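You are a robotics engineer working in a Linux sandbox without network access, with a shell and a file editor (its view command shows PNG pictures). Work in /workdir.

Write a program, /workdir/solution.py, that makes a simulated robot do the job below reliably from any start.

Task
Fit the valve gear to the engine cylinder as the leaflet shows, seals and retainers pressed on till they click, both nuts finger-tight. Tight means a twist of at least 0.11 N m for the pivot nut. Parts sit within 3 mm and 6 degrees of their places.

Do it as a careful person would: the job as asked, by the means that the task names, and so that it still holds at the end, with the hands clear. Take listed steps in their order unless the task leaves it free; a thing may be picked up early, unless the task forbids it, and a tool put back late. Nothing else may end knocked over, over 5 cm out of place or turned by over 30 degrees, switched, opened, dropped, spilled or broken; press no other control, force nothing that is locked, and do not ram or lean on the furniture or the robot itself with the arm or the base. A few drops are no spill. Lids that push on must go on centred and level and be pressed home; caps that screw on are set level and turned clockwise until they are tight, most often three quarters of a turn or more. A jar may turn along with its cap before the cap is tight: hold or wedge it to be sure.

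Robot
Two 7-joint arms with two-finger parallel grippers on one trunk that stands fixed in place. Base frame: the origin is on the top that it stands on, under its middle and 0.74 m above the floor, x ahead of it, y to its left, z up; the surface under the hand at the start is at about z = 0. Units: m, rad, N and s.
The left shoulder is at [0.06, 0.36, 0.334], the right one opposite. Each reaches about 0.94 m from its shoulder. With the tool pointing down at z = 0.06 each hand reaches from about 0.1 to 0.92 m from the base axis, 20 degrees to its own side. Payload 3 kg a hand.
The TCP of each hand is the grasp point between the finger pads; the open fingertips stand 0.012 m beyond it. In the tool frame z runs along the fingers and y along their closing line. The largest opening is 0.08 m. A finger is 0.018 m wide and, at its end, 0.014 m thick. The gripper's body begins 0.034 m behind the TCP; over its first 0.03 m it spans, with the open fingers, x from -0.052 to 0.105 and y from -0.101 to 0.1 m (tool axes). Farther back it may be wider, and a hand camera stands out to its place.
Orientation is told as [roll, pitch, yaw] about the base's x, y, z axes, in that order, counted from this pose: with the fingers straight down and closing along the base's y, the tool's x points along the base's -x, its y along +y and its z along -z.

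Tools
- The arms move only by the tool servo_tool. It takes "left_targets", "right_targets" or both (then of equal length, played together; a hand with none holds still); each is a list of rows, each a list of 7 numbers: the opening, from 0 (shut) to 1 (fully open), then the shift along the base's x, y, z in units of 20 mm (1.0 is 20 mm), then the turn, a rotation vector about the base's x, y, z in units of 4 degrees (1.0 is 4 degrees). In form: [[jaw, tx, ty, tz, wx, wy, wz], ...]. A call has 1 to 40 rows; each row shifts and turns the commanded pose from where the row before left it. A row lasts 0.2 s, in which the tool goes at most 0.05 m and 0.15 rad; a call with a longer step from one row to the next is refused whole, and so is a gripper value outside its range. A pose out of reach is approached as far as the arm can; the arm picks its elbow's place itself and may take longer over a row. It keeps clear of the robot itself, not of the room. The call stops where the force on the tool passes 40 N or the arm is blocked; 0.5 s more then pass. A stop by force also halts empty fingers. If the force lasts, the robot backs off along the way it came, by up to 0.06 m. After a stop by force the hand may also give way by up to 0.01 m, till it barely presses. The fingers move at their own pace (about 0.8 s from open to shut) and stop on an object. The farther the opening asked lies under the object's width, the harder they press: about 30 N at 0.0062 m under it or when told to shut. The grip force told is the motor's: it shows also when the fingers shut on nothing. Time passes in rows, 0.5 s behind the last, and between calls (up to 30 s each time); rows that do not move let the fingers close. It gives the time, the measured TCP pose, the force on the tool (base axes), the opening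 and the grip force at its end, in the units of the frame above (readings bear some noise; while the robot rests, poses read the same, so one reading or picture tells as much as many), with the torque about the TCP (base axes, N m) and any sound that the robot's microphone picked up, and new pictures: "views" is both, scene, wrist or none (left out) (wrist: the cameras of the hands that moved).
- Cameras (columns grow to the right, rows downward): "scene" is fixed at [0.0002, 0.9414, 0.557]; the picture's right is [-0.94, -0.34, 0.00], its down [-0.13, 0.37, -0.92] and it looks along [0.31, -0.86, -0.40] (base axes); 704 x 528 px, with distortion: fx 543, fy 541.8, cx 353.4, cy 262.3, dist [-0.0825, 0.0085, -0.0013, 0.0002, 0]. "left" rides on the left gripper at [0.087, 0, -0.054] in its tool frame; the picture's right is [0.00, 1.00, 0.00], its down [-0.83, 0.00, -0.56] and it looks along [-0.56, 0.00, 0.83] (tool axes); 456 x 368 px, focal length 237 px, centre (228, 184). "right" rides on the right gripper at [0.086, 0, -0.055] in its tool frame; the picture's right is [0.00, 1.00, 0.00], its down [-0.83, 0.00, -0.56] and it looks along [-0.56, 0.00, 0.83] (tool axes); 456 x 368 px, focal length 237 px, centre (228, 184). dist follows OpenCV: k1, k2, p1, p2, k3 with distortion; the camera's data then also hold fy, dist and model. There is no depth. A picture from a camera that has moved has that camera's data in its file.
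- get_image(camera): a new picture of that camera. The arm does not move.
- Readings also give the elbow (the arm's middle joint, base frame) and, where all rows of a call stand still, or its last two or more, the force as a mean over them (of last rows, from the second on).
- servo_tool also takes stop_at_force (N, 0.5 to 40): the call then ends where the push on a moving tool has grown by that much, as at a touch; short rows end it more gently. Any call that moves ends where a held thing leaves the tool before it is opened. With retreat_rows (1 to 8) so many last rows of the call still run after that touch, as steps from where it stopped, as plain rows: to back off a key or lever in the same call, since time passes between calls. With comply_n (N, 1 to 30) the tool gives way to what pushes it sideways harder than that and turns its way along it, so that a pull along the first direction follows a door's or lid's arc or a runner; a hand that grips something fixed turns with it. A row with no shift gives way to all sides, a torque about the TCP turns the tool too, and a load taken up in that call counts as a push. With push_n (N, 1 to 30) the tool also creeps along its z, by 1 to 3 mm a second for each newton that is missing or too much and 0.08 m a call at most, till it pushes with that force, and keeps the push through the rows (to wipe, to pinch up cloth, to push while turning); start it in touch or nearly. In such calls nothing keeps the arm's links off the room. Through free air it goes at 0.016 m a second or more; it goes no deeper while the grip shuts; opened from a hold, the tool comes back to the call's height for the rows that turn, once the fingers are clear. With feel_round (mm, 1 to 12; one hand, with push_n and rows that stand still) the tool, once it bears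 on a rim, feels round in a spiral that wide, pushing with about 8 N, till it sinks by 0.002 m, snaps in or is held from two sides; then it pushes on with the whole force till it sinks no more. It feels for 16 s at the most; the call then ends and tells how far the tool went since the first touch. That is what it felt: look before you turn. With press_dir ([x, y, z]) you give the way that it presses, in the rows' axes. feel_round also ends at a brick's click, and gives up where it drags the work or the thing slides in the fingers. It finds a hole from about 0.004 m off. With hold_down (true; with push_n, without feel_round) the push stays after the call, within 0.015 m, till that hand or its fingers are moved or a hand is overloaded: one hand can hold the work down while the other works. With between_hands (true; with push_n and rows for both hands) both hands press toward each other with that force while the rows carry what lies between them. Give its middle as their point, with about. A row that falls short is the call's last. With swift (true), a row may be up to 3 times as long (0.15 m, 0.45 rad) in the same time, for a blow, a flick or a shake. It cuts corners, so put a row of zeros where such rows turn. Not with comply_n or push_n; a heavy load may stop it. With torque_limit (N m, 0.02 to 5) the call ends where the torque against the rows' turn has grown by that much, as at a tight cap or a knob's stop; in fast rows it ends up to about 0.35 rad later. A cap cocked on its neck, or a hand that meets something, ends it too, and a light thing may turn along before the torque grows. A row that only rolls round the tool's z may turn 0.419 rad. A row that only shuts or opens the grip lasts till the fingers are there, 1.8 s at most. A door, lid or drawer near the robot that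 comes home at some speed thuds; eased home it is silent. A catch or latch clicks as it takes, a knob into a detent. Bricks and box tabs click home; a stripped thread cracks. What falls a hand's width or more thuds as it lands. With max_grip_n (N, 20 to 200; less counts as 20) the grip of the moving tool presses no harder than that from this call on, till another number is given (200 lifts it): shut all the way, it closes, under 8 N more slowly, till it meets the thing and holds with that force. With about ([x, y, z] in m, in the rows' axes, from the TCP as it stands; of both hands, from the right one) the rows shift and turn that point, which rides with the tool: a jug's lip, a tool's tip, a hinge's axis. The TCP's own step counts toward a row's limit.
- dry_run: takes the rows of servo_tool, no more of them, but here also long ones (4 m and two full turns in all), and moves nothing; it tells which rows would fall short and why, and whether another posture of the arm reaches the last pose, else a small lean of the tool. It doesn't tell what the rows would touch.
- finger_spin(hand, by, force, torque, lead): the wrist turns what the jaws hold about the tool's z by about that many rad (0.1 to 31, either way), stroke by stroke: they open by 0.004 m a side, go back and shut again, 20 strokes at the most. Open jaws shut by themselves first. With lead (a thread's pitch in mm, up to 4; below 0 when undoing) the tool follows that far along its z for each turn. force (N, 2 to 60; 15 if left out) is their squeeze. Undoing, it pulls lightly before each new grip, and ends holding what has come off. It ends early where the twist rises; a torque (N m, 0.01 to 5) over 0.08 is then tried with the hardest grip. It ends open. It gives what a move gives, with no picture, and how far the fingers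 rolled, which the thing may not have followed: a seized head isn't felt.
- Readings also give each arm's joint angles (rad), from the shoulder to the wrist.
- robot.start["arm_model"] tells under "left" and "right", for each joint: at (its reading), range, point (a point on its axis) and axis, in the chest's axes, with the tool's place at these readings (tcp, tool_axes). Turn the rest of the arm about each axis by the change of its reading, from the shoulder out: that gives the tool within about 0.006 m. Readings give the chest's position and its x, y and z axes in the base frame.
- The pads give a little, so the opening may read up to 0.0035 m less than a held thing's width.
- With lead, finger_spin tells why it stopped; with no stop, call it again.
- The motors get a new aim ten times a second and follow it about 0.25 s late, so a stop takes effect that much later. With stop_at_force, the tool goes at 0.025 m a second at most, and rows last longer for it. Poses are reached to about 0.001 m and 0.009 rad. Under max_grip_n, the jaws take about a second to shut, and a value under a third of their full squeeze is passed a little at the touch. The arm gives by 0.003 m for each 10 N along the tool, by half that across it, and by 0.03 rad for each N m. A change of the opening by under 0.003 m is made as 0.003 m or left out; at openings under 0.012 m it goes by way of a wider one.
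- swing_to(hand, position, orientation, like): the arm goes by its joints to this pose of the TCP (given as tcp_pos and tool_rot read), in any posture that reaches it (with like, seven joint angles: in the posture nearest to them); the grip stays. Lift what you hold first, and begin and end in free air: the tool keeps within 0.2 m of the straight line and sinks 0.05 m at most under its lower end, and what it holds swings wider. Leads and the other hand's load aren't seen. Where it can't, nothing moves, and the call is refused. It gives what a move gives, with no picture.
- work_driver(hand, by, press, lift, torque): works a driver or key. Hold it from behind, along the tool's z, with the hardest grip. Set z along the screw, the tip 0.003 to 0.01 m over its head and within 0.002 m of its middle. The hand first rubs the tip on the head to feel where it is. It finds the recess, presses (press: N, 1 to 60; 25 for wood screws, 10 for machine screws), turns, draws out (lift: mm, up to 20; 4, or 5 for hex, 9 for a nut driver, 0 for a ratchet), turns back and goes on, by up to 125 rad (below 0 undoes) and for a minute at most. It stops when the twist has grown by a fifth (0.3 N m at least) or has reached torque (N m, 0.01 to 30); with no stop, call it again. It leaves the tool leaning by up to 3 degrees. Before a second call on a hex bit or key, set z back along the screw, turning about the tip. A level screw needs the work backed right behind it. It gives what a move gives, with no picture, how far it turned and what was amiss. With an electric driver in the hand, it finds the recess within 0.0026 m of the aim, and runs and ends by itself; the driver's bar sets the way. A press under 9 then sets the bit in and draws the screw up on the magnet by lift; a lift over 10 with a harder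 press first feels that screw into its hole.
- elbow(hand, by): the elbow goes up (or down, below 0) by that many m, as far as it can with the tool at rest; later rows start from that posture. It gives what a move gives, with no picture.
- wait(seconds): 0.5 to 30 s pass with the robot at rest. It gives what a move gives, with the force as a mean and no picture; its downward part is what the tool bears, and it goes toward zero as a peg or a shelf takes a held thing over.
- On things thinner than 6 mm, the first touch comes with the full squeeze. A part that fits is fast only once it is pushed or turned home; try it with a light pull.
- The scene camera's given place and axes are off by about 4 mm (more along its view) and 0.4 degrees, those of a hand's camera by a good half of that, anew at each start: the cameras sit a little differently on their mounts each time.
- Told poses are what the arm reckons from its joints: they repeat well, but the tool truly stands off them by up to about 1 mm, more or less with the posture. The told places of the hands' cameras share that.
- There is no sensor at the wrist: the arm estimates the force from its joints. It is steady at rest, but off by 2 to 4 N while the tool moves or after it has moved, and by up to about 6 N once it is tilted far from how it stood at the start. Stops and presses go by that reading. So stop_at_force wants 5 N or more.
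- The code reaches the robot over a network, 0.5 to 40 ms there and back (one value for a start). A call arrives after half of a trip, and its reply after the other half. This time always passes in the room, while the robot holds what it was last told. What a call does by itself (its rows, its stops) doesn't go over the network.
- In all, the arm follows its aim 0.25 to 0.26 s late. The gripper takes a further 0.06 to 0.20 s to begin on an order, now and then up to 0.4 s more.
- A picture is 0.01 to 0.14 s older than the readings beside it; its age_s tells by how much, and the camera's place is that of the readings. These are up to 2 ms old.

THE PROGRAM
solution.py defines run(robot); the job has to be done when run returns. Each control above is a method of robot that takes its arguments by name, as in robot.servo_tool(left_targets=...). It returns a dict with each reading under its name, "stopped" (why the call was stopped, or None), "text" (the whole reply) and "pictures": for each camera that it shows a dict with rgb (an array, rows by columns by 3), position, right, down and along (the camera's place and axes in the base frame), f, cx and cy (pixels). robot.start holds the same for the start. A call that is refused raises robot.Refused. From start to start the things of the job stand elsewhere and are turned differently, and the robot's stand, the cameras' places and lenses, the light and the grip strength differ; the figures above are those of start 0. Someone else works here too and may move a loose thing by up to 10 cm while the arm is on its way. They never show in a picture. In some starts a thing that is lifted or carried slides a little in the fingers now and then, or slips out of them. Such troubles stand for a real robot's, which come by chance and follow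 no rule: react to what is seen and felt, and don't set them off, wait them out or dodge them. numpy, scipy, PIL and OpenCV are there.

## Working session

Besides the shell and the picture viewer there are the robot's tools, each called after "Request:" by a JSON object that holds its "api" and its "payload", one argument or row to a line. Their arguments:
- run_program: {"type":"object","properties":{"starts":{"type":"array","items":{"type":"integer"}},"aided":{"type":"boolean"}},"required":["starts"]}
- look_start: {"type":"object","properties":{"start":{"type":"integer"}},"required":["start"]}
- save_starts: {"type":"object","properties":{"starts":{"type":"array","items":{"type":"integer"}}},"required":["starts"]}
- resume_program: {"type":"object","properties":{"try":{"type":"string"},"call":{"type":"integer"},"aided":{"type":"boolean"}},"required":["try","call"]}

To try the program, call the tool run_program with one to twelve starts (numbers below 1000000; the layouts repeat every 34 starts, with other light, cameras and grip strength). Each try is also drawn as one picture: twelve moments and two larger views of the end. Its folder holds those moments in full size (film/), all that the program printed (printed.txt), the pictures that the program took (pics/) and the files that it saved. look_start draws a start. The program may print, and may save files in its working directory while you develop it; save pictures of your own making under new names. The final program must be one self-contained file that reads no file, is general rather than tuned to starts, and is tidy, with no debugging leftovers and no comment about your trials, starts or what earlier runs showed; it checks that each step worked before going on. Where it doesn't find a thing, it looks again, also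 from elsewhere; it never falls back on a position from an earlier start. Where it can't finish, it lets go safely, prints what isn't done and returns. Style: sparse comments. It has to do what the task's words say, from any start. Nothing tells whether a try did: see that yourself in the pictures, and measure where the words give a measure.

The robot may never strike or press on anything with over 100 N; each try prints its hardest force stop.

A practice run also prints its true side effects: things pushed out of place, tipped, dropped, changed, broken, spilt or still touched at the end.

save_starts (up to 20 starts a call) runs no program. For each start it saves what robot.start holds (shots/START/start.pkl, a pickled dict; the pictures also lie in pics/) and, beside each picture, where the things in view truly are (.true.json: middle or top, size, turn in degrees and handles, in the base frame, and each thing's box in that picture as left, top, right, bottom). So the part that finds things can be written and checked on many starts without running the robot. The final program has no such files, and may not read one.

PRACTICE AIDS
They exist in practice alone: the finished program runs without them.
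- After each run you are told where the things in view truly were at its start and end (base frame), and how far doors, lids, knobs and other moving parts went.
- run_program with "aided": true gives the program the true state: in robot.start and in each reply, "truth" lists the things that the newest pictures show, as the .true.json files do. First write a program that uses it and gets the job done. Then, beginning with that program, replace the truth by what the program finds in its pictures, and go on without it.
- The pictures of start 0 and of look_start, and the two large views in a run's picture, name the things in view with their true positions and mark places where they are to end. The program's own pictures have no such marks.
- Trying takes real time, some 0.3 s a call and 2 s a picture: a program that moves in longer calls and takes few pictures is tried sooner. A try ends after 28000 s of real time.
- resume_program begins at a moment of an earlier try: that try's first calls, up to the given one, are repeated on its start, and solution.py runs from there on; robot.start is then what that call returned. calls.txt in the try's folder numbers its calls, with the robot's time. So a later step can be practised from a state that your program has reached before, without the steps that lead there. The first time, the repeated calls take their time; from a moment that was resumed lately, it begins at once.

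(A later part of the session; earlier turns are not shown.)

```bash
cd /workdir && cat src/37_parts.py src/40_arm.py src/45_sight.py src/46_find.py
```

```text
def seal_shape():
    shape = Shape().ring(0, 0, 11, 6.2).ring(0, 0, 11, 3.5).ring(0, 0, 6, 6.2).ring(0, 0, 0, 7.25)
    shape.ring(0, 0, 0, 4.1).wall(0, 0, 1, 5, 7.3).wall(0, 0, 7.5, 10, 6.2)
    return shape.post(0, 0, 6, 11, 6.2).post(0, 0, 0, 6, 7.3)


def spring_shape():
    shape = Shape().ring(0, 0, 31.7, 11.7).ring(0, 0, 1.9, 11.7, 1).wall(0, 0, 3, 30, 11.6, 1)
    return shape.post(0, 0, 0, 31.7, 11.7)


def retainer_shape():
    shape = Shape().ring(0, 0, 8.9, 12.5).ring(0, 0, 8.9, 3.5, 1).ring(0, 0, 4.8, 12.5)
    shape.ring(0, 0, 0, 7.1).ring(0, 0, 0, 3.9).wall(0, 0, 5.5, 8, 12.5).wall(0, 0, 1.5, 4, 8)
    return shape.post(0, 0, 4.8, 8.9, 12.5).post(0, 0, 0, 5.4, 7.3)


def rod_shape():
    shape = Shape().wall(0, 0, 2, 127, 3, pitch=4).ring(0, 0, 129, 3).ring(0, 0, 0, 3)
    return shape.post(0, 0, 0, 129, 3)


def rocker_shape():
    half = [(32.7, 3), (31, 5), (10, 9.05), (-29, 9.05), (-32.2, 7.8), (-33.3, 5)]
    top = half + [(x, -y) for x, y in half[::-1]]
    shape = Shape().outline(top, 11.8, pitch=2.5).ring(0, 0, 12, 4.15, 1).ring(-25, 0, 12, 6.05)
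    shape.ring(0, 0, 8.3, 4.4, 1).ring(-25, 0, 2, 6.3).prism(top, 8.4, 11.8).post(-25, 0, 11, 15, 3.5)
    for y in (-9, 9):
        shape.line((-27, y, 0), (10, y, 0)).line((10, y, 0), (10, y, 8), pitch=2.5)
        shape.prism([(x, across + 0.9 * y) for x, across in rectangle(-27, 10, 0.9)], 0, 9)
    return shape


def nut_shape():
    corners = 9.1 * circle(6)[:, :2]
    shape = Shape().outline(corners, 16, pitch=2).ring(0, 0, 16, 4.15, 1).ring(0, 0, 1.1, 7.7, 1)
    shape.outline(corners, 4.3, 1, pitch=3).ring(0, 0, 0, 4.5, 1)
    for corner in corners:
        shape.line((*corner, 5), (*corner, 15), pitch=3)
    return shape.prism(corners, 4.3, 16).post(0, 0, 0.6, 5, 7.5)


def column(radius, height):
    return chain((0, 0, radius * MM / 2), (0, 0, (height - 0.7 * radius) * MM), radius * MM, 0.004)


class Kind:
    """A sort of part, with its foot at the origin. Sizes are given in mm.

    From afar it is a patch of the first of its paints. It may lie rolled about its x by any of
    rolls (degrees), and looks the same after a turn about its z by period (0: after any turn).
    It is widest at the height waist, and is fitted with the TCP at hold above its foot. It goes on
    the post at seat, where its foot meets the post at the height entry and ends at the height rest.
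    """

    def __init__(self, name, shape, solid, size, paints, patch, rolls, period, waist, hold, seat, entry, rest):
        self.name, self.shape, self.solid, self.paints, self.patch = name, shape, solid, paints, patch
        self.rolls, self.period = np.radians(rolls), np.radians(period)
        self.width, self.height = np.array(size) * MM
        self.hold, self.seat, self.entry, self.rest = np.array([hold, seat, entry, rest]) * MM
        self.corners, self.middle, self.waist = np.vstack(shape.hulls), self.height / 2 * UP, waist * MM * UP

    def place(self, side, height=None):
        return Pose((self.seat, side * MM, self.rest if height is None else height))

    def standing(self, spot, axes):
        """Its pose on the bench with these axes and its middle over the spot."""
        return Pose(spot - (*(axes @ self.middle)[:2], np.min(self.corners @ axes[2])), axes)

    def lying(self, spot, yaw=0.0, roll=0.0, pitch=0.0):
        return self.standing(spot, turn(0, 0, yaw) @ turn(0, pitch, 0) @ turn(roll, 0, 0))

    def fallen(self, spot, axes):
        """The pose that it should come to rest in when let go with these axes."""
        if axes[2, 2] > 0.85 and self is not ROD:
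            return self.lying(spot, Pose(spot, axes).yaw)
        return self.lying(spot, np.arctan2(axes[0, 2], -axes[1, 2]), np.pi / 2)

    def squared(self, held):
        """Of the poses in the hand that look alike, the one nearest to that of a plain grasp."""
        if self in (SPRING, ROD) and held.R[2, 2] > 0:
            held = held @ Pose(self.height * UP, turn(np.pi, 0, 0))
        angle = np.arctan2(-held.R[1, 0], held.R[1, 1])
        return held @ Pose.flat(0, 0, 0, round(angle / self.period) * self.period if self.period else angle)


SEAL = Kind("seal", seal_shape(), column(7.5, 11), (15, 11), ("green", "brass"), (10, 10),
            rolls=(0, 90, 180), period=0, waist=3.5, hold=13, seat=VALVE, entry=151, rest=111)
SPRING = Kind("spring", spring_shape(), column(12.5, 33), (24, 33), ("dark",), (24, 24),
              rolls=(0, 90), period=0, waist=17, hold=32, seat=VALVE, entry=151, rest=105)
RETAINER = Kind("retainer", retainer_shape(), balls(np.r_[8.5 * circle(12), [(0, 0, 0)]] * MM + 0.005 * UP, 0.0045),
                (25, 9), ("steel",), (22, 22),
                rolls=(0, 90, 180), period=0, waist=6.8, hold=14, seat=VALVE, entry=151, rest=134.5)
ROD = Kind("push rod", rod_shape(), column(3, 129), (6, 129), ("steel",), (125, 6),
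           rolls=(90,), period=0, waist=64.5, hold=122, seat=HOLE, entry=DECK, rest=20)
ROCKER = Kind("rocker arm", rocker_shape(), crate((-32, -8, 0), (32, 8, 13), 5), (18, 15), ("brass",), (62, 16),
              rolls=(0, 90, -90, 180), period=360, waist=9, hold=15, seat=STUD, entry=158.5, rest=142.5)
NUT = Kind("nut", nut_shape(), column(9, 16), (16, 16), ("dark",), (14, 14),
           rolls=(0, 90, 180), period=60, waist=10, hold=21, seat=STUD, entry=167, rest=154)
PITCH = 1.25
KINDS = SEAL, SPRING, RETAINER, ROD, ROCKER, NUT

# What stands in the way, as convex pieces made of balls.
ENGINE_PIECES = [crate((-65, -70, 0), (65, 70, 11)), crate((-48, -49, 11), (48, 49, 110)),
                 crate((-20, -57, 20), (58, 57, 97))] \
    + [chain((x * MM, y * MM, 0.105), (x * MM, y * MM, top * MM), radius * MM, 0.004)
       for y in SIDES for x, top, radius in ((STUD, 148, 5.4), (STUD, 163, 4), (VALVE, 148, 3.3))]
HOLDER_PIECES = [crate((-29, -45, 0), (29, 45, 41))]
LEAFLET_PIECES = [np.r_[balls(on_leaflet(np.r_[-215:216:10], np.c_[0:266:10]) * MM, 0.004),
                        np.vstack([chain((0, y, 0), (0.17, y, z), 0.004, 0.012)
                                   for y in (-0.21, 0.21) for z in np.linspace(0, 0.25, 12)])]]
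TRUNK_PIECES = [chain((0, 0, 0), (0, 0, 0.04), 0.047, 0.01), crate((-90, -28, 60), (62, 28, 95), 10),
                chain((0, 0, 0.09), (-0.05, 0, 0.7), 0.03, 0.02)]
# Two huge balls stand for the wall behind the engine and for the shelf that juts out above it.
ROOM = balls([(100.41, 0, 0.3), (60.39, 0, 80.6)], 100.0)


class Thing:
    def __init__(self, kind, pose, merit=1.0):
        self.kind, self.pose, self.merit, self.moved = kind, pose, merit, False

    @property
    def solid(self):
        return moved(self.kind.solid, self.pose)

    @property
    def middle(self):
        return self.pose(self.kind.middle)

    @property
    def lowest(self):
        return self.pose(self.kind.corners)[:, 2].min()

    @property
    def upright(self):
        return self.pose.R[2, 2] > 0.99


# Folded out to the arm's own side, with the shoulder's bulge turned away from the work.
HOME = np.array([0.8, -0.45, -1.6, 1.95, -0.45, 1.2, -0.8])


class Arm:
    """One arm; fix corrects its camera's mount, and engine is where this arm finds the engine."""

    def __init__(self, robot, name):
        self.robot, self.name, self.jaw = robot, name, WIDEST
        self.fix, self.engine, self.load, self.heard, self.shaft = Pose(), None, None, "", []
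        self.read(robot.start)
        self.aim = self.pose
        self.mount = self.pose.inverse() @ camera_pose(robot.start["pictures"][name])
        self.body = Body(robot.start, name, self.pose)
        self.parked = self.body.solid(HOME)

    def read(self, reply):
        roll, pitch, yaw = reply[self.name + "_tool_rot"]
        self.pose = Pose(reply[self.name + "_tcp_pos"], attitude(yaw, pitch, roll))
        self.opening = reply[self.name + "_grip_width"]
        self.joints = np.array(reply[self.name + "_joint angles"])
        self.stopped = reply.get("stopped") or ""
        self.heard += str(reply.get("heard", ""))
        return reply

    def check_load(self):
        if self.load and ("left the tool" in self.stopped or self.opening < 0.002):
            self.load = None
            raise Lost("a part slipped out of the fingers")

    def rows(self, poses):
        return [[self.jaw / WIDEST, *((after.p - before.p) / 0.02).tolist(),
                 *(turn_of(after.R @ before.R.T) / np.radians(4)).tolist()]
                for before, after in zip([self.aim, *poses], poses)]

    def reaches(self, poses):
        return "short" not in self.robot.dry_run(**{self.name + "_targets": self.rows(poses)})["text"]

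    def play(self, poses, **options):
        """Takes one row to each of the poses; tells whether the arm went through them all."""
        for first in range(0, len(poses), 40):
            batch = poses[first:first + 40]
            reply = self.read(self.robot.servo_tool(**{self.name + "_targets": self.rows(batch)}, **options))
            cut_short = self.stopped or "out of reach" in reply["text"]
            if "row's line" in self.stopped:
                way = unit(batch[-1].p - self.aim.p)
                self.aim = self.aim.shifted(way * (way @ (self.pose.p - self.aim.p)))
            else:
                self.aim = self.pose if cut_short or "push_n" in options else batch[-1]
            self.check_load()
            if cut_short:
                return False
        return True

    def move(self, *targets, step=0.04, **options):
        poses = [self.aim]
        for target in targets:
            poses += between(poses[-1], target, step)
        return self.play(poses[1:], **options)

    def go(self, *targets, **options):
        """A move that must not meet anything."""
        if not self.move(*targets, **options) or norm(self.pose.p - self.aim.p) > 0.005:
            raise Trouble("the hand did not get through")

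    def sink(self, depth, force, step=0.001):
        """Goes straight down; tells whether that force stopped it on the way."""
        return not self.move(self.aim.raised(-depth), step=step, stop_at_force=force)

    def feel_round(self, radius):
        self.play([self.aim] * 2, push_n=10, feel_round=radius)

    def swing(self, joints, pose=None):
        pose = pose or self.body.forward(joints)[0]
        angles = Rotation.from_matrix(pose.R @ FINGERS_DOWN).as_euler("xyz")
        self.shaft = []
        self.read(self.robot.swing_to(hand=self.name, position=pose.p.tolist(),
                                      orientation=angles.tolist(), like=joints.tolist()))
        self.aim = self.pose if self.stopped or norm(self.pose.p - pose.p) > 0.005 else pose
        self.check_load()
        if self.stopped:
            raise Trouble("the arm was stopped on its way")

    def withdraw(self):
        """Goes back up the way by which the hand came down."""
        if not self.load and self.jaw == 0:
            self.let_go(0.008)
        places = np.array([pose.p for pose in self.shaft[::-1]]).reshape(-1, 3)
        above = places[places[:, 2] > self.aim.p[2] + 0.005]
        if len(above):
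            here = [np.interp(self.aim.p[2], places[:, 2], column) for column in places.T]
            offset = (self.aim.p - here) * (1, 1, 0)
            self.move(self.aim.raised(0.005), *[Pose(place + offset, self.aim.R) for place in above], step=0.025)

    def spin(self, **options):
        reply = self.read(self.robot.finger_spin(hand=self.name, **options))
        self.aim, self.jaw = self.pose, self.opening
        return abs(reply["fingers rolled"])

    def settle(self, pose):
        """Comes down on the pose, anew till the arm sticks close enough to it."""
        aim = pose
        self.move(aim, step=0.005)
        for _ in range(5):
            miss = (pose.p - self.pose.p) * (1, 1, 0)
            if norm(miss) < 0.00035:
                break
            aim = aim.shifted(0.5 * miss)
            self.move(aim.raised(0.004), aim, step=0.002)

    def grip(self, width):
        self.jaw = float(np.clip(width, 0, WIDEST))
        self.play([self.aim])

    def let_go(self, room):
        self.load = None
        self.grip(self.opening + room)

    def look(self):
        return View(self.robot.get_image(camera=self.name)["pictures"][self.name], self)


def sight_thing(thing, views, sway=0.003, twist=0.15, tilt=1e-6, lift=0.0007):
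    """The part with its pose refined, and how well each picture's edges bear that out."""
    kind, middle = thing.kind, thing.middle

    def pose(values):
        axes = turn(*values[3:]) @ thing.pose.R
        return Pose(middle + values[:3] - axes @ kind.middle, axes)

    values, support = fit_edges(kind.shape, views, lambda values, view: view.camera.inverse() @ pose(values),
                                np.zeros(6), (sway, sway, lift, tilt, tilt, twist), search=True)
    return Thing(kind, pose(values)), support


def overlap(thing, view, spill=1.0):
    """How well the part's paints cover its outline in the picture, and nothing more."""
    kind = thing.kind
    hulls = [thing.pose(hull) for hull in kind.shape.hulls]
    labels = np.zeros(view.clear.shape, np.uint8)
    for index in np.argsort([-norm(hull.mean(0) - view.camera.p) for hull in hulls]):
        corners = cv2.convexHull(np.int32(8 * np.clip(view.project(hulls[index]), -2000, 2000)))
        cv2.fillConvexPoly(labels, corners, int(index % len(kind.paints)) + 1, shift=3)
    around = (cv2.dilate(labels, np.ones((17, 17))) > 0) & (labels == 0)
    met = spilt = 0.0
    for label, name in enumerate(kind.paints, 1):
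        paint = view.paints[name] * view.clear
        met, spilt = met + paint[labels == label].sum(), spilt + paint[around].sum()
    return met / (view.clear[labels > 0].sum() + spill * spilt + 10)


def judged(thing, views, **leeway):
    thing, support = sight_thing(thing, views, **leeway)
    return support.mean() + np.mean([overlap(thing, view) for view in views]), thing


def ways_to_lie(thing, views):
    """For each way in which the part may lie, its merit and its likeliest pose; the best first."""
    kind, ranking, merit = thing.kind, [], operator.itemgetter(0)
    for roll in kind.rolls:
        if kind in (ROD, ROCKER):
            yaws = thing.pose.yaw + np.array([0, np.pi])
        else:
            yaws = np.arange(0, 6.2, np.pi / 6) if np.sin(roll) > 0.5 else np.arange(0, kind.period + 0.01, 0.36)
        flat = max((judged(Thing(kind, kind.lying(thing.middle * (1, 1, 0), yaw, roll)), views) for yaw in yaws),
                   key=merit)
        options = [flat]
        for pitch in (-0.5, -0.2, 0, 0.2, 0.5):
            guess = kind.lying(flat[1].middle * (1, 1, 0), flat[1].pose.yaw, roll, pitch).raised(0.002)
            score, propped = judged(Thing(kind, guess), views, tilt=0.15, lift=0.003)
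            if propped.lowest > -0.002 and propped.pose.R[:, 2] @ flat[1].pose.R[:, 2] < 0.99:
                options.append((score - 0.15, propped))
        ranking.append(max(options, key=merit))
    return sorted(ranking, key=merit, reverse=True)


def sight_load(load, view):
    """The held part with its pose refined, and how well the picture bears that out.

    It is taken to sit as it did, unless the picture plainly shows that it has slid or tilted.
    """
    camera, fits = (view.arm.mount @ view.arm.fix).inverse(), []
    pivot = Pose((load.pose.p[0], 0, 0.006))

    def pose(values):
        return pivot @ Pose.step(values) @ pivot.inverse() @ load.pose

    for spread, search in ((7e-4, 5e-4, 2e-4, 0.003, 0.005, 0.02), False), ((0.002, 5e-4, 0.002, 0.003, 0.08, 0.02), True):
        values, support = fit_edges(load.kind.shape, [view], lambda values, _: camera @ pose(values),
                                    np.zeros(6), spread, (5, 3, 2, 1.5, 1.5), True, search)
        fits.append((Thing(load.kind, pose(values)), support[0]))
    sight_load.last = fits
    return fits[int(fits[1][1] > fits[0][1] + 0.12)]


def sight_engine(engine, views, fitted):
    def pose(values):
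        return engine.shifted(values)

    values, support = fit_edges(engine_shape(fitted), views,
                                lambda values, view: view.camera.inverse() @ pose(values),
                                np.zeros(3), [0.0006] * 3, (3, 2, 1.5, 1.5))
    return pose(values), support


def calibrate(engine, views, fitted=()):
    """The camera's offset on its mount and the engine's pose, from several pictures of it."""
    values, support = fit_edges(
        engine_shape(fitted), views, lambda values, view: (view.told @ Pose.step(values)).inverse() @ Pose.flat(*values[6:]),
        np.r_[np.zeros(6), engine.p, engine.yaw], [0.003] * 3 + [0.005] * 5 + [0.003, 0.02],
        (10, 7, 5, 3, 2, 1.5, 1.5))
    return Pose.step(values), Pose.flat(*values[6:]), support


def likeliest(views, paint, inside, outside, low, high, yaws, pitch, allowed=(0.2, 0.5)):
    """The three poses at which the points inside best show the paint, and those outside don't."""
    xs, ys = (np.arange(a, b, pitch) for a, b in zip(low, high))
    places = np.stack(np.meshgrid(xs, ys, [0.0], indexing="ij"), -1)
    merit = np.zeros((len(yaws), len(xs), len(ys)))
    for (index, yaw), view in itertools.product(enumerate(yaws), views):
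        for points, wanted in ((inside, 1), (outside, 0)):
            pixels = view.project(places + points @ turn(0, 0, yaw).T)
            misfit = np.abs(sample(view.paints[paint], pixels) - wanted)
            merit[index] += np.mean((allowed[wanted] - misfit) * view.sees(pixels), -1)
    peaks = np.argwhere(merit == ndimage.maximum_filter(merit, (3, 9, 9)))
    peaks = sorted(peaks, key=lambda peak: -merit[tuple(peak)])[:3]
    return [Pose.flat(xs[i], ys[j], 0, yaws[k]) for k, i, j in peaks]


def best_placed(shape, views, guesses):
    """The guess, refined, that the pictures bear out best; None if they bear out none."""
    fits = [fit_edges(shape, views, lambda values, view: view.camera.inverse() @ Pose.flat(*values),
                      (*guess.p, guess.yaw), (0.01, 0.01, 0.001, 0.05), (7, 5, 4, 3, 2, 2)) for guess in guesses]
    values, support = max(fits, key=lambda fit: fit[1].sum())
    return Pose.flat(*values) if support.max() > 0.35 else None


def fence(x, y, z):
    """Points round a rectangle with these half sizes (mm)."""
    points = block(np.linspace(-x, x, 5), np.linspace(-y, y, 5), (z,))
    return points[np.any(np.abs(points[:, :2]) > (0.99 * x * MM, 0.99 * y * MM), 1)]


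def find_engine(views):
    guesses = likeliest(views, "pale", np.r_[fence(42, 43, DECK), fence(59, 64, 5)],
                        np.r_[fence(73, 78, 0), fence(90, 95, 0)], (0.2, -0.3), (0.55, 0.6), (-0.1, 0, 0.1), 0.005)
    return best_placed(ENGINE, views, guesses)


def find_holder(views, engine):
    guesses = likeliest(views, "brown", np.r_[fence(24, 40, 41), fence(12, 20, 41)], fence(42, 58, 20),
                        engine.p[:2] - (0.2, 0.36), engine.p[:2] + (0.2, 0.36), (-0.15, 0, 0.15), 0.005,
                        (0.03, 0.85))
    return best_placed(HOLDER, views, [guesses[0].shifted(by) for by in block(range(-20, 21, 10), (-8, 0, 8), (0,))])


def find_leaflet(views, engine):
    along = np.linspace(-203, 203, 21)
    inside = np.r_[on_leaflet(along, 7), on_leaflet((-203, 203), np.c_[20:200:30])] * MM
    outside = np.r_[block((-10,), along[::2], (0,)), block((6,), (-280, -250, -235, -222, 222, 235, 250, 280), (5,))]
    guesses = likeliest(views, "pale", inside, outside, engine.p[:2] + (0.09, -0.25), engine.p[:2] + (0.28, 0.3),
                        np.arange(-0.28, 0.29, 0.04), 0.008)
    return best_placed(LEAFLET, views, guesses[:1])


class Chart:
    """The colours just above the bench, as the views agree on them, between two corners."""
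    PITCH = 0.0015

    def __init__(self, views, low, high):
        xs, ys = (np.arange(a, b, self.PITCH) for a, b in zip(low, high))
        self.places = np.stack(np.meshgrid(xs, ys, [0.009], indexing="ij"), -1)[:, :, 0]
        total, sums = np.zeros(self.places.shape[:2], np.float32), {}
        for view in views:
            pixels = view.project(self.places)
            weight = np.float32(view.sees(pixels) * (0.3 / norm(self.places - view.camera.p)) ** 3)
            total += weight
            for name, paint in view.paints.items():
                sums[name] = sums.get(name, 0) + weight * sample(paint, pixels)
        self.paints = {name: value / (total + 0.03) for name, value in sums.items()}

    def spots(self, paint, length, width):
        """Merit, place and direction of the patches of this paint and size (mm)."""
        ticks = np.arange(-(length // 3 + 9), length // 3 + 10) * self.PITCH / MM
        grid = np.stack(np.meshgrid(ticks, ticks, indexing="ij"), -1)
        yaws = np.arange(0, np.pi, width / length / 2) if length > width else [0.0]
        merits = []
        for yaw in yaws:
            local = np.abs(grid @ turn(0, 0, yaw)[:2, :2])
            beyond = norm(np.maximum(local - ((length - width) / 2, 0), 0)) - width / 2
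            inside, around = beyond < 0, (beyond > 4) & (beyond < 9)
            merits.append(cv2.filter2D(self.paints[paint], -1, inside / inside.sum() - 1.3 * around / around.sum()))
        merit, best = np.max(merits, 0), np.argmax(merits, 0)
        peaks = np.argwhere((merit > 0.25) & (merit == ndimage.maximum_filter(merit, 13)))
        return [(merit[i, j], self.places[i, j] * (1, 1, 0), yaws[best[i, j]]) for i, j in peaks]

    def clutter(self, known):
        """Balls over what is neither wood nor one of the known things; wide patches count as tall."""
        foreign = ndimage.binary_opening(self.paints["any"] > 0.7, iterations=2)
        cells = np.argwhere(foreign)
        for thing in known:
            near = cdist(self.places[foreign], thing.solid[:, :3]).min(1, initial=1) < 0.03
            foreign[tuple(cells[near].T)] = False
            cells = cells[~near]
        labels, count = ndimage.label(ndimage.binary_dilation(foreign, iterations=5))
        pieces = [np.zeros((0, 4))]
        for label in range(1, count + 1):
            points = self.places[::4, ::4][(foreign & (labels == label))[::4, ::4]]
            tall = len(points) and np.ptp(points, axis=0).max() > 0.07
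            pieces += [balls(points + lift * UP, 0.005) for lift in ((0, 0.03, 0.06, 0.095) if tall else (0, 0.012))]
        return np.vstack(pieces)
```

```bash
cd /workdir && cat src/50_plan.py
```

```text
FREE_AIR = 0.18
LEAST_GAP = 0.002
NEAREST_ENGINE = 0.28


def crowding(gap):
    return 0.02 * (max(0.0, 0.012 - gap) / MM) ** 2


class Bench:
    """What is known of the things round the robot."""

    def __init__(self):
        self.engine = self.holder = self.leaflet = None
        self.loose, self.fitted, self.clutter = [], [], np.zeros((0, 4))

    def free(self, kind):
        return [side for side in SIDES if (kind, side) not in self.fitted]

    def fixtures(self):
        pieces = TRUNK_PIECES + [moved(kind.solid, self.engine @ kind.place(side)) for kind, side in self.fitted]
        for some, pose in (ENGINE_PIECES, self.engine), (HOLDER_PIECES, self.holder), (LEAFLET_PIECES, self.leaflet):
            pieces += [moved(piece, pose) for piece in some if pose]
        return pieces

    def solid(self, but=None):
        room = ROOM + (self.engine.p[0] if self.engine else NEAREST_ENGINE, 0, 0, 0)
        return np.vstack([room, self.clutter, *self.fixtures()]
                         + [thing.solid for thing in self.loose if thing is not but])


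LEANS = -0.55, 0.9


def setting_lean(load):
    """The hand's lean at which the held part is best set down, and how far off its rest it is then."""
    sine, _, cosine = load.pose.R[:, 2] * (1, 1, -1)
    wanted = np.arctan2(sine, cosine)
    if load.kind is ROD:
        wanted -= np.copysign(np.pi / 2, wanted + 0.2)
    lean = np.clip(wanted, *LEANS)
    rise = (attitude(0, lean) @ load.pose.R)[2, 2]
    return lean, np.arcsin(min(abs(rise), 1)) if load.kind is ROD else np.arccos(np.clip(rise, -1, 1))


class Grasp:
    """A way to take a thing; load is the thing in the tool's frame once the fingers are shut.

    The hand may stand turned by skew and shifted across its fingers, which then draw the thing in.
    """

    def __init__(self, thing, tcp, yaw, lean, skew=0.0, across=0.0):
        kind, axes = thing.kind, attitude(yaw, lean)
        self.width = np.ptp(thing.pose(kind.corners) @ axes[:, 1])
        self.opening = round(min(self.width + 0.013 + 2 * abs(across) + 0.04 * abs(skew), WIDEST), 3)
        fingers, rest = hand_depth(axes, self.opening)
        tcp = tcp + UP * max(0.0, thing.lowest + max(fingers + 0.001, rest + 0.004) - tcp[2])
        self.load = Thing(kind, kind.squared(Pose(tcp, axes).inverse() @ thing.pose))
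        self.tool = Pose(tcp + turn(0, 0, yaw + skew)[:, 1] * across, attitude(yaw + skew, lean))
        self.cost = 3 * abs(skew) + 40 * abs(across) + (2 * abs(lean) if thing.upright else 0.0)
        self.direct, self.arm, self.joints, self.path = False, None, None, None


def plain_grasps(thing):
    """Grasps in which the part can be fitted."""
    kind = thing.kind
    if thing.upright:
        period = np.pi if kind is ROCKER else kind.period or np.pi / 12
        for yaw, lean in itertools.product(np.arange(0, 6.28, period), (0, 0.25, -0.3, 0.5) if kind is ROD else (0,)):
            yield Grasp(thing, thing.pose(kind.hold * UP), thing.pose.yaw + yaw, lean)
    elif kind is ROD:
        for way, lean in itertools.product((1, -1), (0.9, 0.8)):
            along = way * thing.pose.R[:, 2]
            yield Grasp(thing, thing.middle - 0.06 * along, np.arctan2(-along[1], -along[0]), lean)


def other_grasps(thing, count=3000):
    """Grasps that serve to set a part upright, or to bring it out of a tight place."""
    kind, chance, up = thing.kind, np.random.default_rng(1), thing.pose.R[:, 2]
    tipped = kind is not ROCKER and abs(up[2]) < 0.99
    heading = np.arctan2(up[1], up[0]) if tipped else thing.pose.yaw
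    for _ in range(count):
        along, across, skew = chance.uniform(-1, 1, 3) * (chance.random(3) < 0.55)
        lean, quarters = np.clip(chance.uniform(-0.7, 1.1), *LEANS), chance.integers(4)
        if kind is ROD and quarters % 2:
            continue
        if kind is ROCKER or tipped:
            yaw, skew = heading + quarters * np.pi / 2, skew * (0.15 if quarters % 2 else 0.5 * (kind is ROCKER))
        else:
            yaw, skew = chance.uniform(0, 2 * np.pi), 0.0
        along *= 0.022 if kind in (ROCKER, ROD) and quarters % 2 == 0 else 0.004
        axes = attitude(yaw, lean)
        spare = max(WIDEST - 0.014 - np.ptp(thing.pose(kind.corners) @ axes[:, 1]) - 0.04 * abs(skew), 0)
        tcp = thing.pose(kind.waist) - 0.006 * axes[:, 2] + along * turn(0, 0, yaw)[:, 0]
        grasp = Grasp(thing, tcp, yaw, lean, skew, across * spare / 2)
        grasp.cost += 40 * abs(along) + 5 * max(setting_lean(grasp.load)[1] - 0.15, 0)
        yield grasp


def descent(tool, top, shift=(0.0, 0.0)):
    """Poses from the height top down to the tool's pose; higher up they stand off by the shift."""
    lifts = [lift for lift in (0.2, 0.14, 0.09, 0.06, 0.035, 0.015, 0.0) if tool.p[2] + lift < top - 0.02]
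    return [tool.shifted(np.r_[np.clip((lift - 0.035) / 0.12, 0, 1) * np.array(shift), lift])
            for lift in [top - tool.p[2]] + lifts]


def travel_height(kind=None):
    return FREE_AIR + 0.025 + max(kind.hold if kind else 0.0, 0.02)


class Planner:
    def __init__(self, bench, arms):
        self.bench, self.arms, self.barred = bench, arms, []

    def other(self, arm):
        return self.arms[1 - self.arms.index(arm)]

    def obstacles(self, arm, but=None):
        return np.r_[self.bench.solid(but), self.other(arm).parked]

    def leeway(self, arm, joints, solid):
        """How far the arm and its load keep off the things, and above the highest of them."""
        tool = arm.body.forward(joints)[0]
        gaps = [hand_gap(tool, WIDEST, solid), arm.body.links_gap(joints, solid),
                tool.p[2] - max(hand_depth(tool.R, WIDEST)) - FREE_AIR + 0.01]
        if arm.load:
            load = moved(arm.load.solid[::3], tool)
            gaps += [gap_between(load, solid), np.min(load[:, 2] - load[:, 3]) - FREE_AIR + 0.01]
        return min(gaps)

    def way(self, arm, start, end, solid, least, splits=2):
        """Postures through which the arm swings freely to the end, or None."""
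        first, last = arm.body.forward(start)[0].p, arm.body.forward(end)[0].p
        for share in (0.5, 0.25, 0.75, 0.12, 0.38, 0.62, 0.88, 0.05, 0.95):
            joints = start + share * (end - start)
            bulge = arm.body.forward(joints)[0].p - first - share * (last - first)
            if norm(bulge) > 0.15 or bulge[2] < -0.04 or self.leeway(arm, joints, solid) < least:
                break
        else:
            return [end]
        middle = (start + end) / 2
        bent = arm.body.forward(middle)[0]
        for lift, straight in itertools.product((0.01, 0.08, 0.16), (0.5, 1, 0, 1.4)) if splits else ():
            place = bent.p + straight * ((first + last) / 2 - bent.p)
            place[2] = (first[2] + last[2]) / 2 + lift
            via = arm.body.solve(Pose(place, bent.R), middle, rounds=30)
            if via is not None and self.leeway(arm, via, solid) > least + 0.005:
                there = self.way(arm, start, via, solid, least, splits - 1)
                onward = there and self.way(arm, via, end, solid, least, splits - 1)
                if onward:
                    return there + onward
        return None

    def viewpoint(self, arms, target, ranges, yaws, leans):
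        """The first of these ways to aim a camera at the target that is open: arm, path and posture."""
        engine = self.bench.engine and self.bench.engine.inverse()
        solids = {arm: self.obstacles(arm) for arm in arms}
        for distance, lean, yaw, arm in itertools.product(ranges, leans, yaws, arms):
            axes = attitude(yaw, lean)
            eye = target - distance * axes @ arm.mount.R[:, 2]
            tool = Pose(eye - axes @ arm.mount.p, axes)
            if engine and target[2] < 0.05 and ENGINE.hides(engine([target]), engine(eye))[0]:
                continue
            path = descent(tool, travel_height()) if tool.p[2] < travel_height() - 0.02 else [tool]
            joints, cost = self.route(arm, path, WIDEST, solids[arm])
            if cost < 1.0:
                return arm, path, joints
        return None

    def route(self, arm, poses, opening, solid):
        """The posture to start from and the cost of going through the poses."""
        if any(other is arm and norm(tool.p - poses[-1].p) + 0.1 * norm(turn_of(tool.R @ poses[-1].R.T)) < 0.015
               for other, tool in self.barred):
            return None, np.inf
        near_hand, gap = np.r_[solid, arm.body.stand], np.inf
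        for pose in poses[::-1]:
            gap = min(gap, hand_gap(pose, opening, near_hand))
            if gap < LEAST_GAP:
                return None, np.inf
        joints, strain = arm.body.route(poses, solid)
        return joints, strain + crowding(gap)

    def fitting(self, arm, load, side):
        """The best turn of a held part on its post, with the posture above it and the cost."""
        kind, held, solid, options = load.kind, load.pose, self.obstacles(arm), []
        for yaw in (0.0,) if kind is ROCKER else (0.0, np.pi):
            tool = self.bench.engine @ kind.place(side) @ Pose.flat(0, 0, 0, yaw) @ held.inverse()
            joints, cost = arm.body.route(descent(tool, travel_height(kind)), solid)
            if abs(tool.R[2, 0]) > 0.1 and hand_gap(tool, kind.width + 0.005, solid) < 0:
                cost = np.inf
            options.append((yaw, joints, cost + 0.6 * (tool.R[0, 0] > 0)))
        return min(options, key=lambda option: option[2])

    def roomy(self, thing, grasps):
        """The grasps that leave the hand room, each after the least that it can cost."""
        solid = np.vstack([self.bench.solid(thing)] + [arm.body.stand for arm in self.arms])
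        solid = solid[norm(solid[:, :3] - thing.middle) < 0.33 + solid[:, 3]]
        options = []
        for grasp in grasps:
            if hand_gap(grasp.tool, grasp.opening, solid[::9]) > LEAST_GAP:
                gap = hand_gap(grasp.tool, grasp.opening, solid)
                if gap > LEAST_GAP:
                    eye = grasp.tool.raised(0.035)(self.arms[0].mount.p)
                    local = self.bench.engine.inverse()
                    grasp.cost += 3 * ENGINE.hides(local([thing.middle]), local(eye))[0]
                    options.append((grasp.cost + crowding(gap) + 0.1 * grasp.tool.R[0, 0], grasp))
        return sorted(options, key=lambda option: option[0])

    def direct_grasp(self, thing, side, busy):
        """The cheapest grasp in which the arm can go on to fit the part, or None."""
        options = self.roomy(thing, plain_grasps(thing))
        best, least, fittings = None, 3.5, {}
        for arm in sorted(self.arms, key=lambda arm: arm is not busy):
            solid = self.obstacles(arm, thing)
            for bound, grasp in options:
                key = arm.name, *grasp.load.pose.R.round(2).flat
                if key not in fittings:
                    fittings[key] = self.fitting(arm, grasp.load, side)[2]
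                extra = fittings[key] + 0.3 * (arm is not busy)
                if bound + extra + 0.3 < least:
                    path = descent(grasp.tool, travel_height(thing.kind))
                    joints, cost = self.route(arm, path, grasp.opening, solid)
                    if grasp.cost + cost + extra < least:
                        best, least = grasp, grasp.cost + cost + extra
                        best.direct, best.arm, best.joints, best.path = True, arm, joints, path
        return best

    def any_grasp(self, thing):
        """The cheapest grasp from which the part can be set down better, or None."""
        options = self.roomy(thing, other_grasps(thing))
        base = min((arm.body.shoulder for arm in self.arms), key=lambda at: norm(at - thing.middle))
        outward = unit((thing.middle - base) * (1, 1, 0))
        shifts = [(0, 0)] + [(0.11 * turn(0, 0, angle) @ outward)[:2] for angle in (0, 0.9, -0.9)]
        solids = {arm: self.obstacles(arm, thing) for arm in self.arms}
        best, least = None, np.inf
        for bound, grasp in options[:30] + options[30::max(1, len(options) // 80)]:
            if bound + 0.5 > least:
                break
            for arm, solid in solids.items():
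                if self.route(arm, [grasp.tool], grasp.opening, solid)[0] is None:
                    continue
                for shift in shifts:
                    path = descent(grasp.tool, travel_height(thing.kind), shift)
                    joints, cost = self.route(arm, path, grasp.opening, solid)
                    cost += grasp.cost + 3 * np.hypot(*shift)
                    if cost < least:
                        best, least = grasp, cost
                        best.arm, best.joints, best.path = arm, joints, path
                    if cost < bound + 0.8:
                        break
        return best

    def staging(self, arm, side):
        """Where to set the held part down for a better grasp: the path, its posture and the part there."""
        load, kind, solid = arm.load, arm.load.kind, self.obstacles(arm)
        things = np.r_[solid[solid[:, 3] < 1], arm.body.stand]
        low = things[things[:, 2] - things[:, 3] < 0.04]
        tall = things[(things[:, 2] + things[:, 3] > 0.045) & (things[:, 2] < 0.2)]
        spots = self.bench.engine(block(range(-200, 141, 20), range(-340, 301, 20), (0,)))
        room = np.minimum(*[np.min(cdist(spots[:, :2], some[:, :2]) - some[:, 3], 1) / wanted
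                            for some, wanted in ((low, 0.04 + kind.patch[0] * MM / 2), (tall, 0.13))])
        reach = np.min([norm((spots - each.body.shoulder)[:, :2]) for each in self.arms], 0)
        merit = np.minimum(room, 1.1) - 0.3 * norm(spots - arm.pose.p) - 5 * np.maximum(0.33 - reach, 0)
        lean, options = setting_lean(load)[0], []
        for share, spot in itertools.product((1, 0.75, 0.4), spots[np.argsort(-merit)[:60:3]]):
            outward = spot - arm.body.shoulder
            for yaw in np.arctan2(outward[1], outward[0]) + np.array([0, 0.8, -0.8, 1.57, -1.57, 2.4, -2.4, np.pi]):
                axes = attitude(yaw, share * lean)
                tool = kind.standing(spot, axes @ load.pose.R) @ load.pose.inverse()
                fingers, rest = hand_depth(axes, arm.opening + 0.012)
                tool = tool.raised(max(0.0, spot[2] + max(fingers, rest + 0.003) - tool.p[2]))
                path = descent(tool, travel_height(kind))
                joints, cost = self.route(arm, path, arm.opening + 0.012, solid)
                if cost > 0.8 or gap_between(moved(load.solid, tool), low) < 0.015:
                    continue
                thing = Thing(kind, kind.fallen(spot, tool.R @ load.pose.R))
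                options.append((path, joints, thing))
                if len(options) > 20 or not (thing.upright or kind is ROD) or self.direct_grasp(thing, side, arm):
                    return options[0 if len(options) > 20 else -1]
        return options[0] if options else None
```

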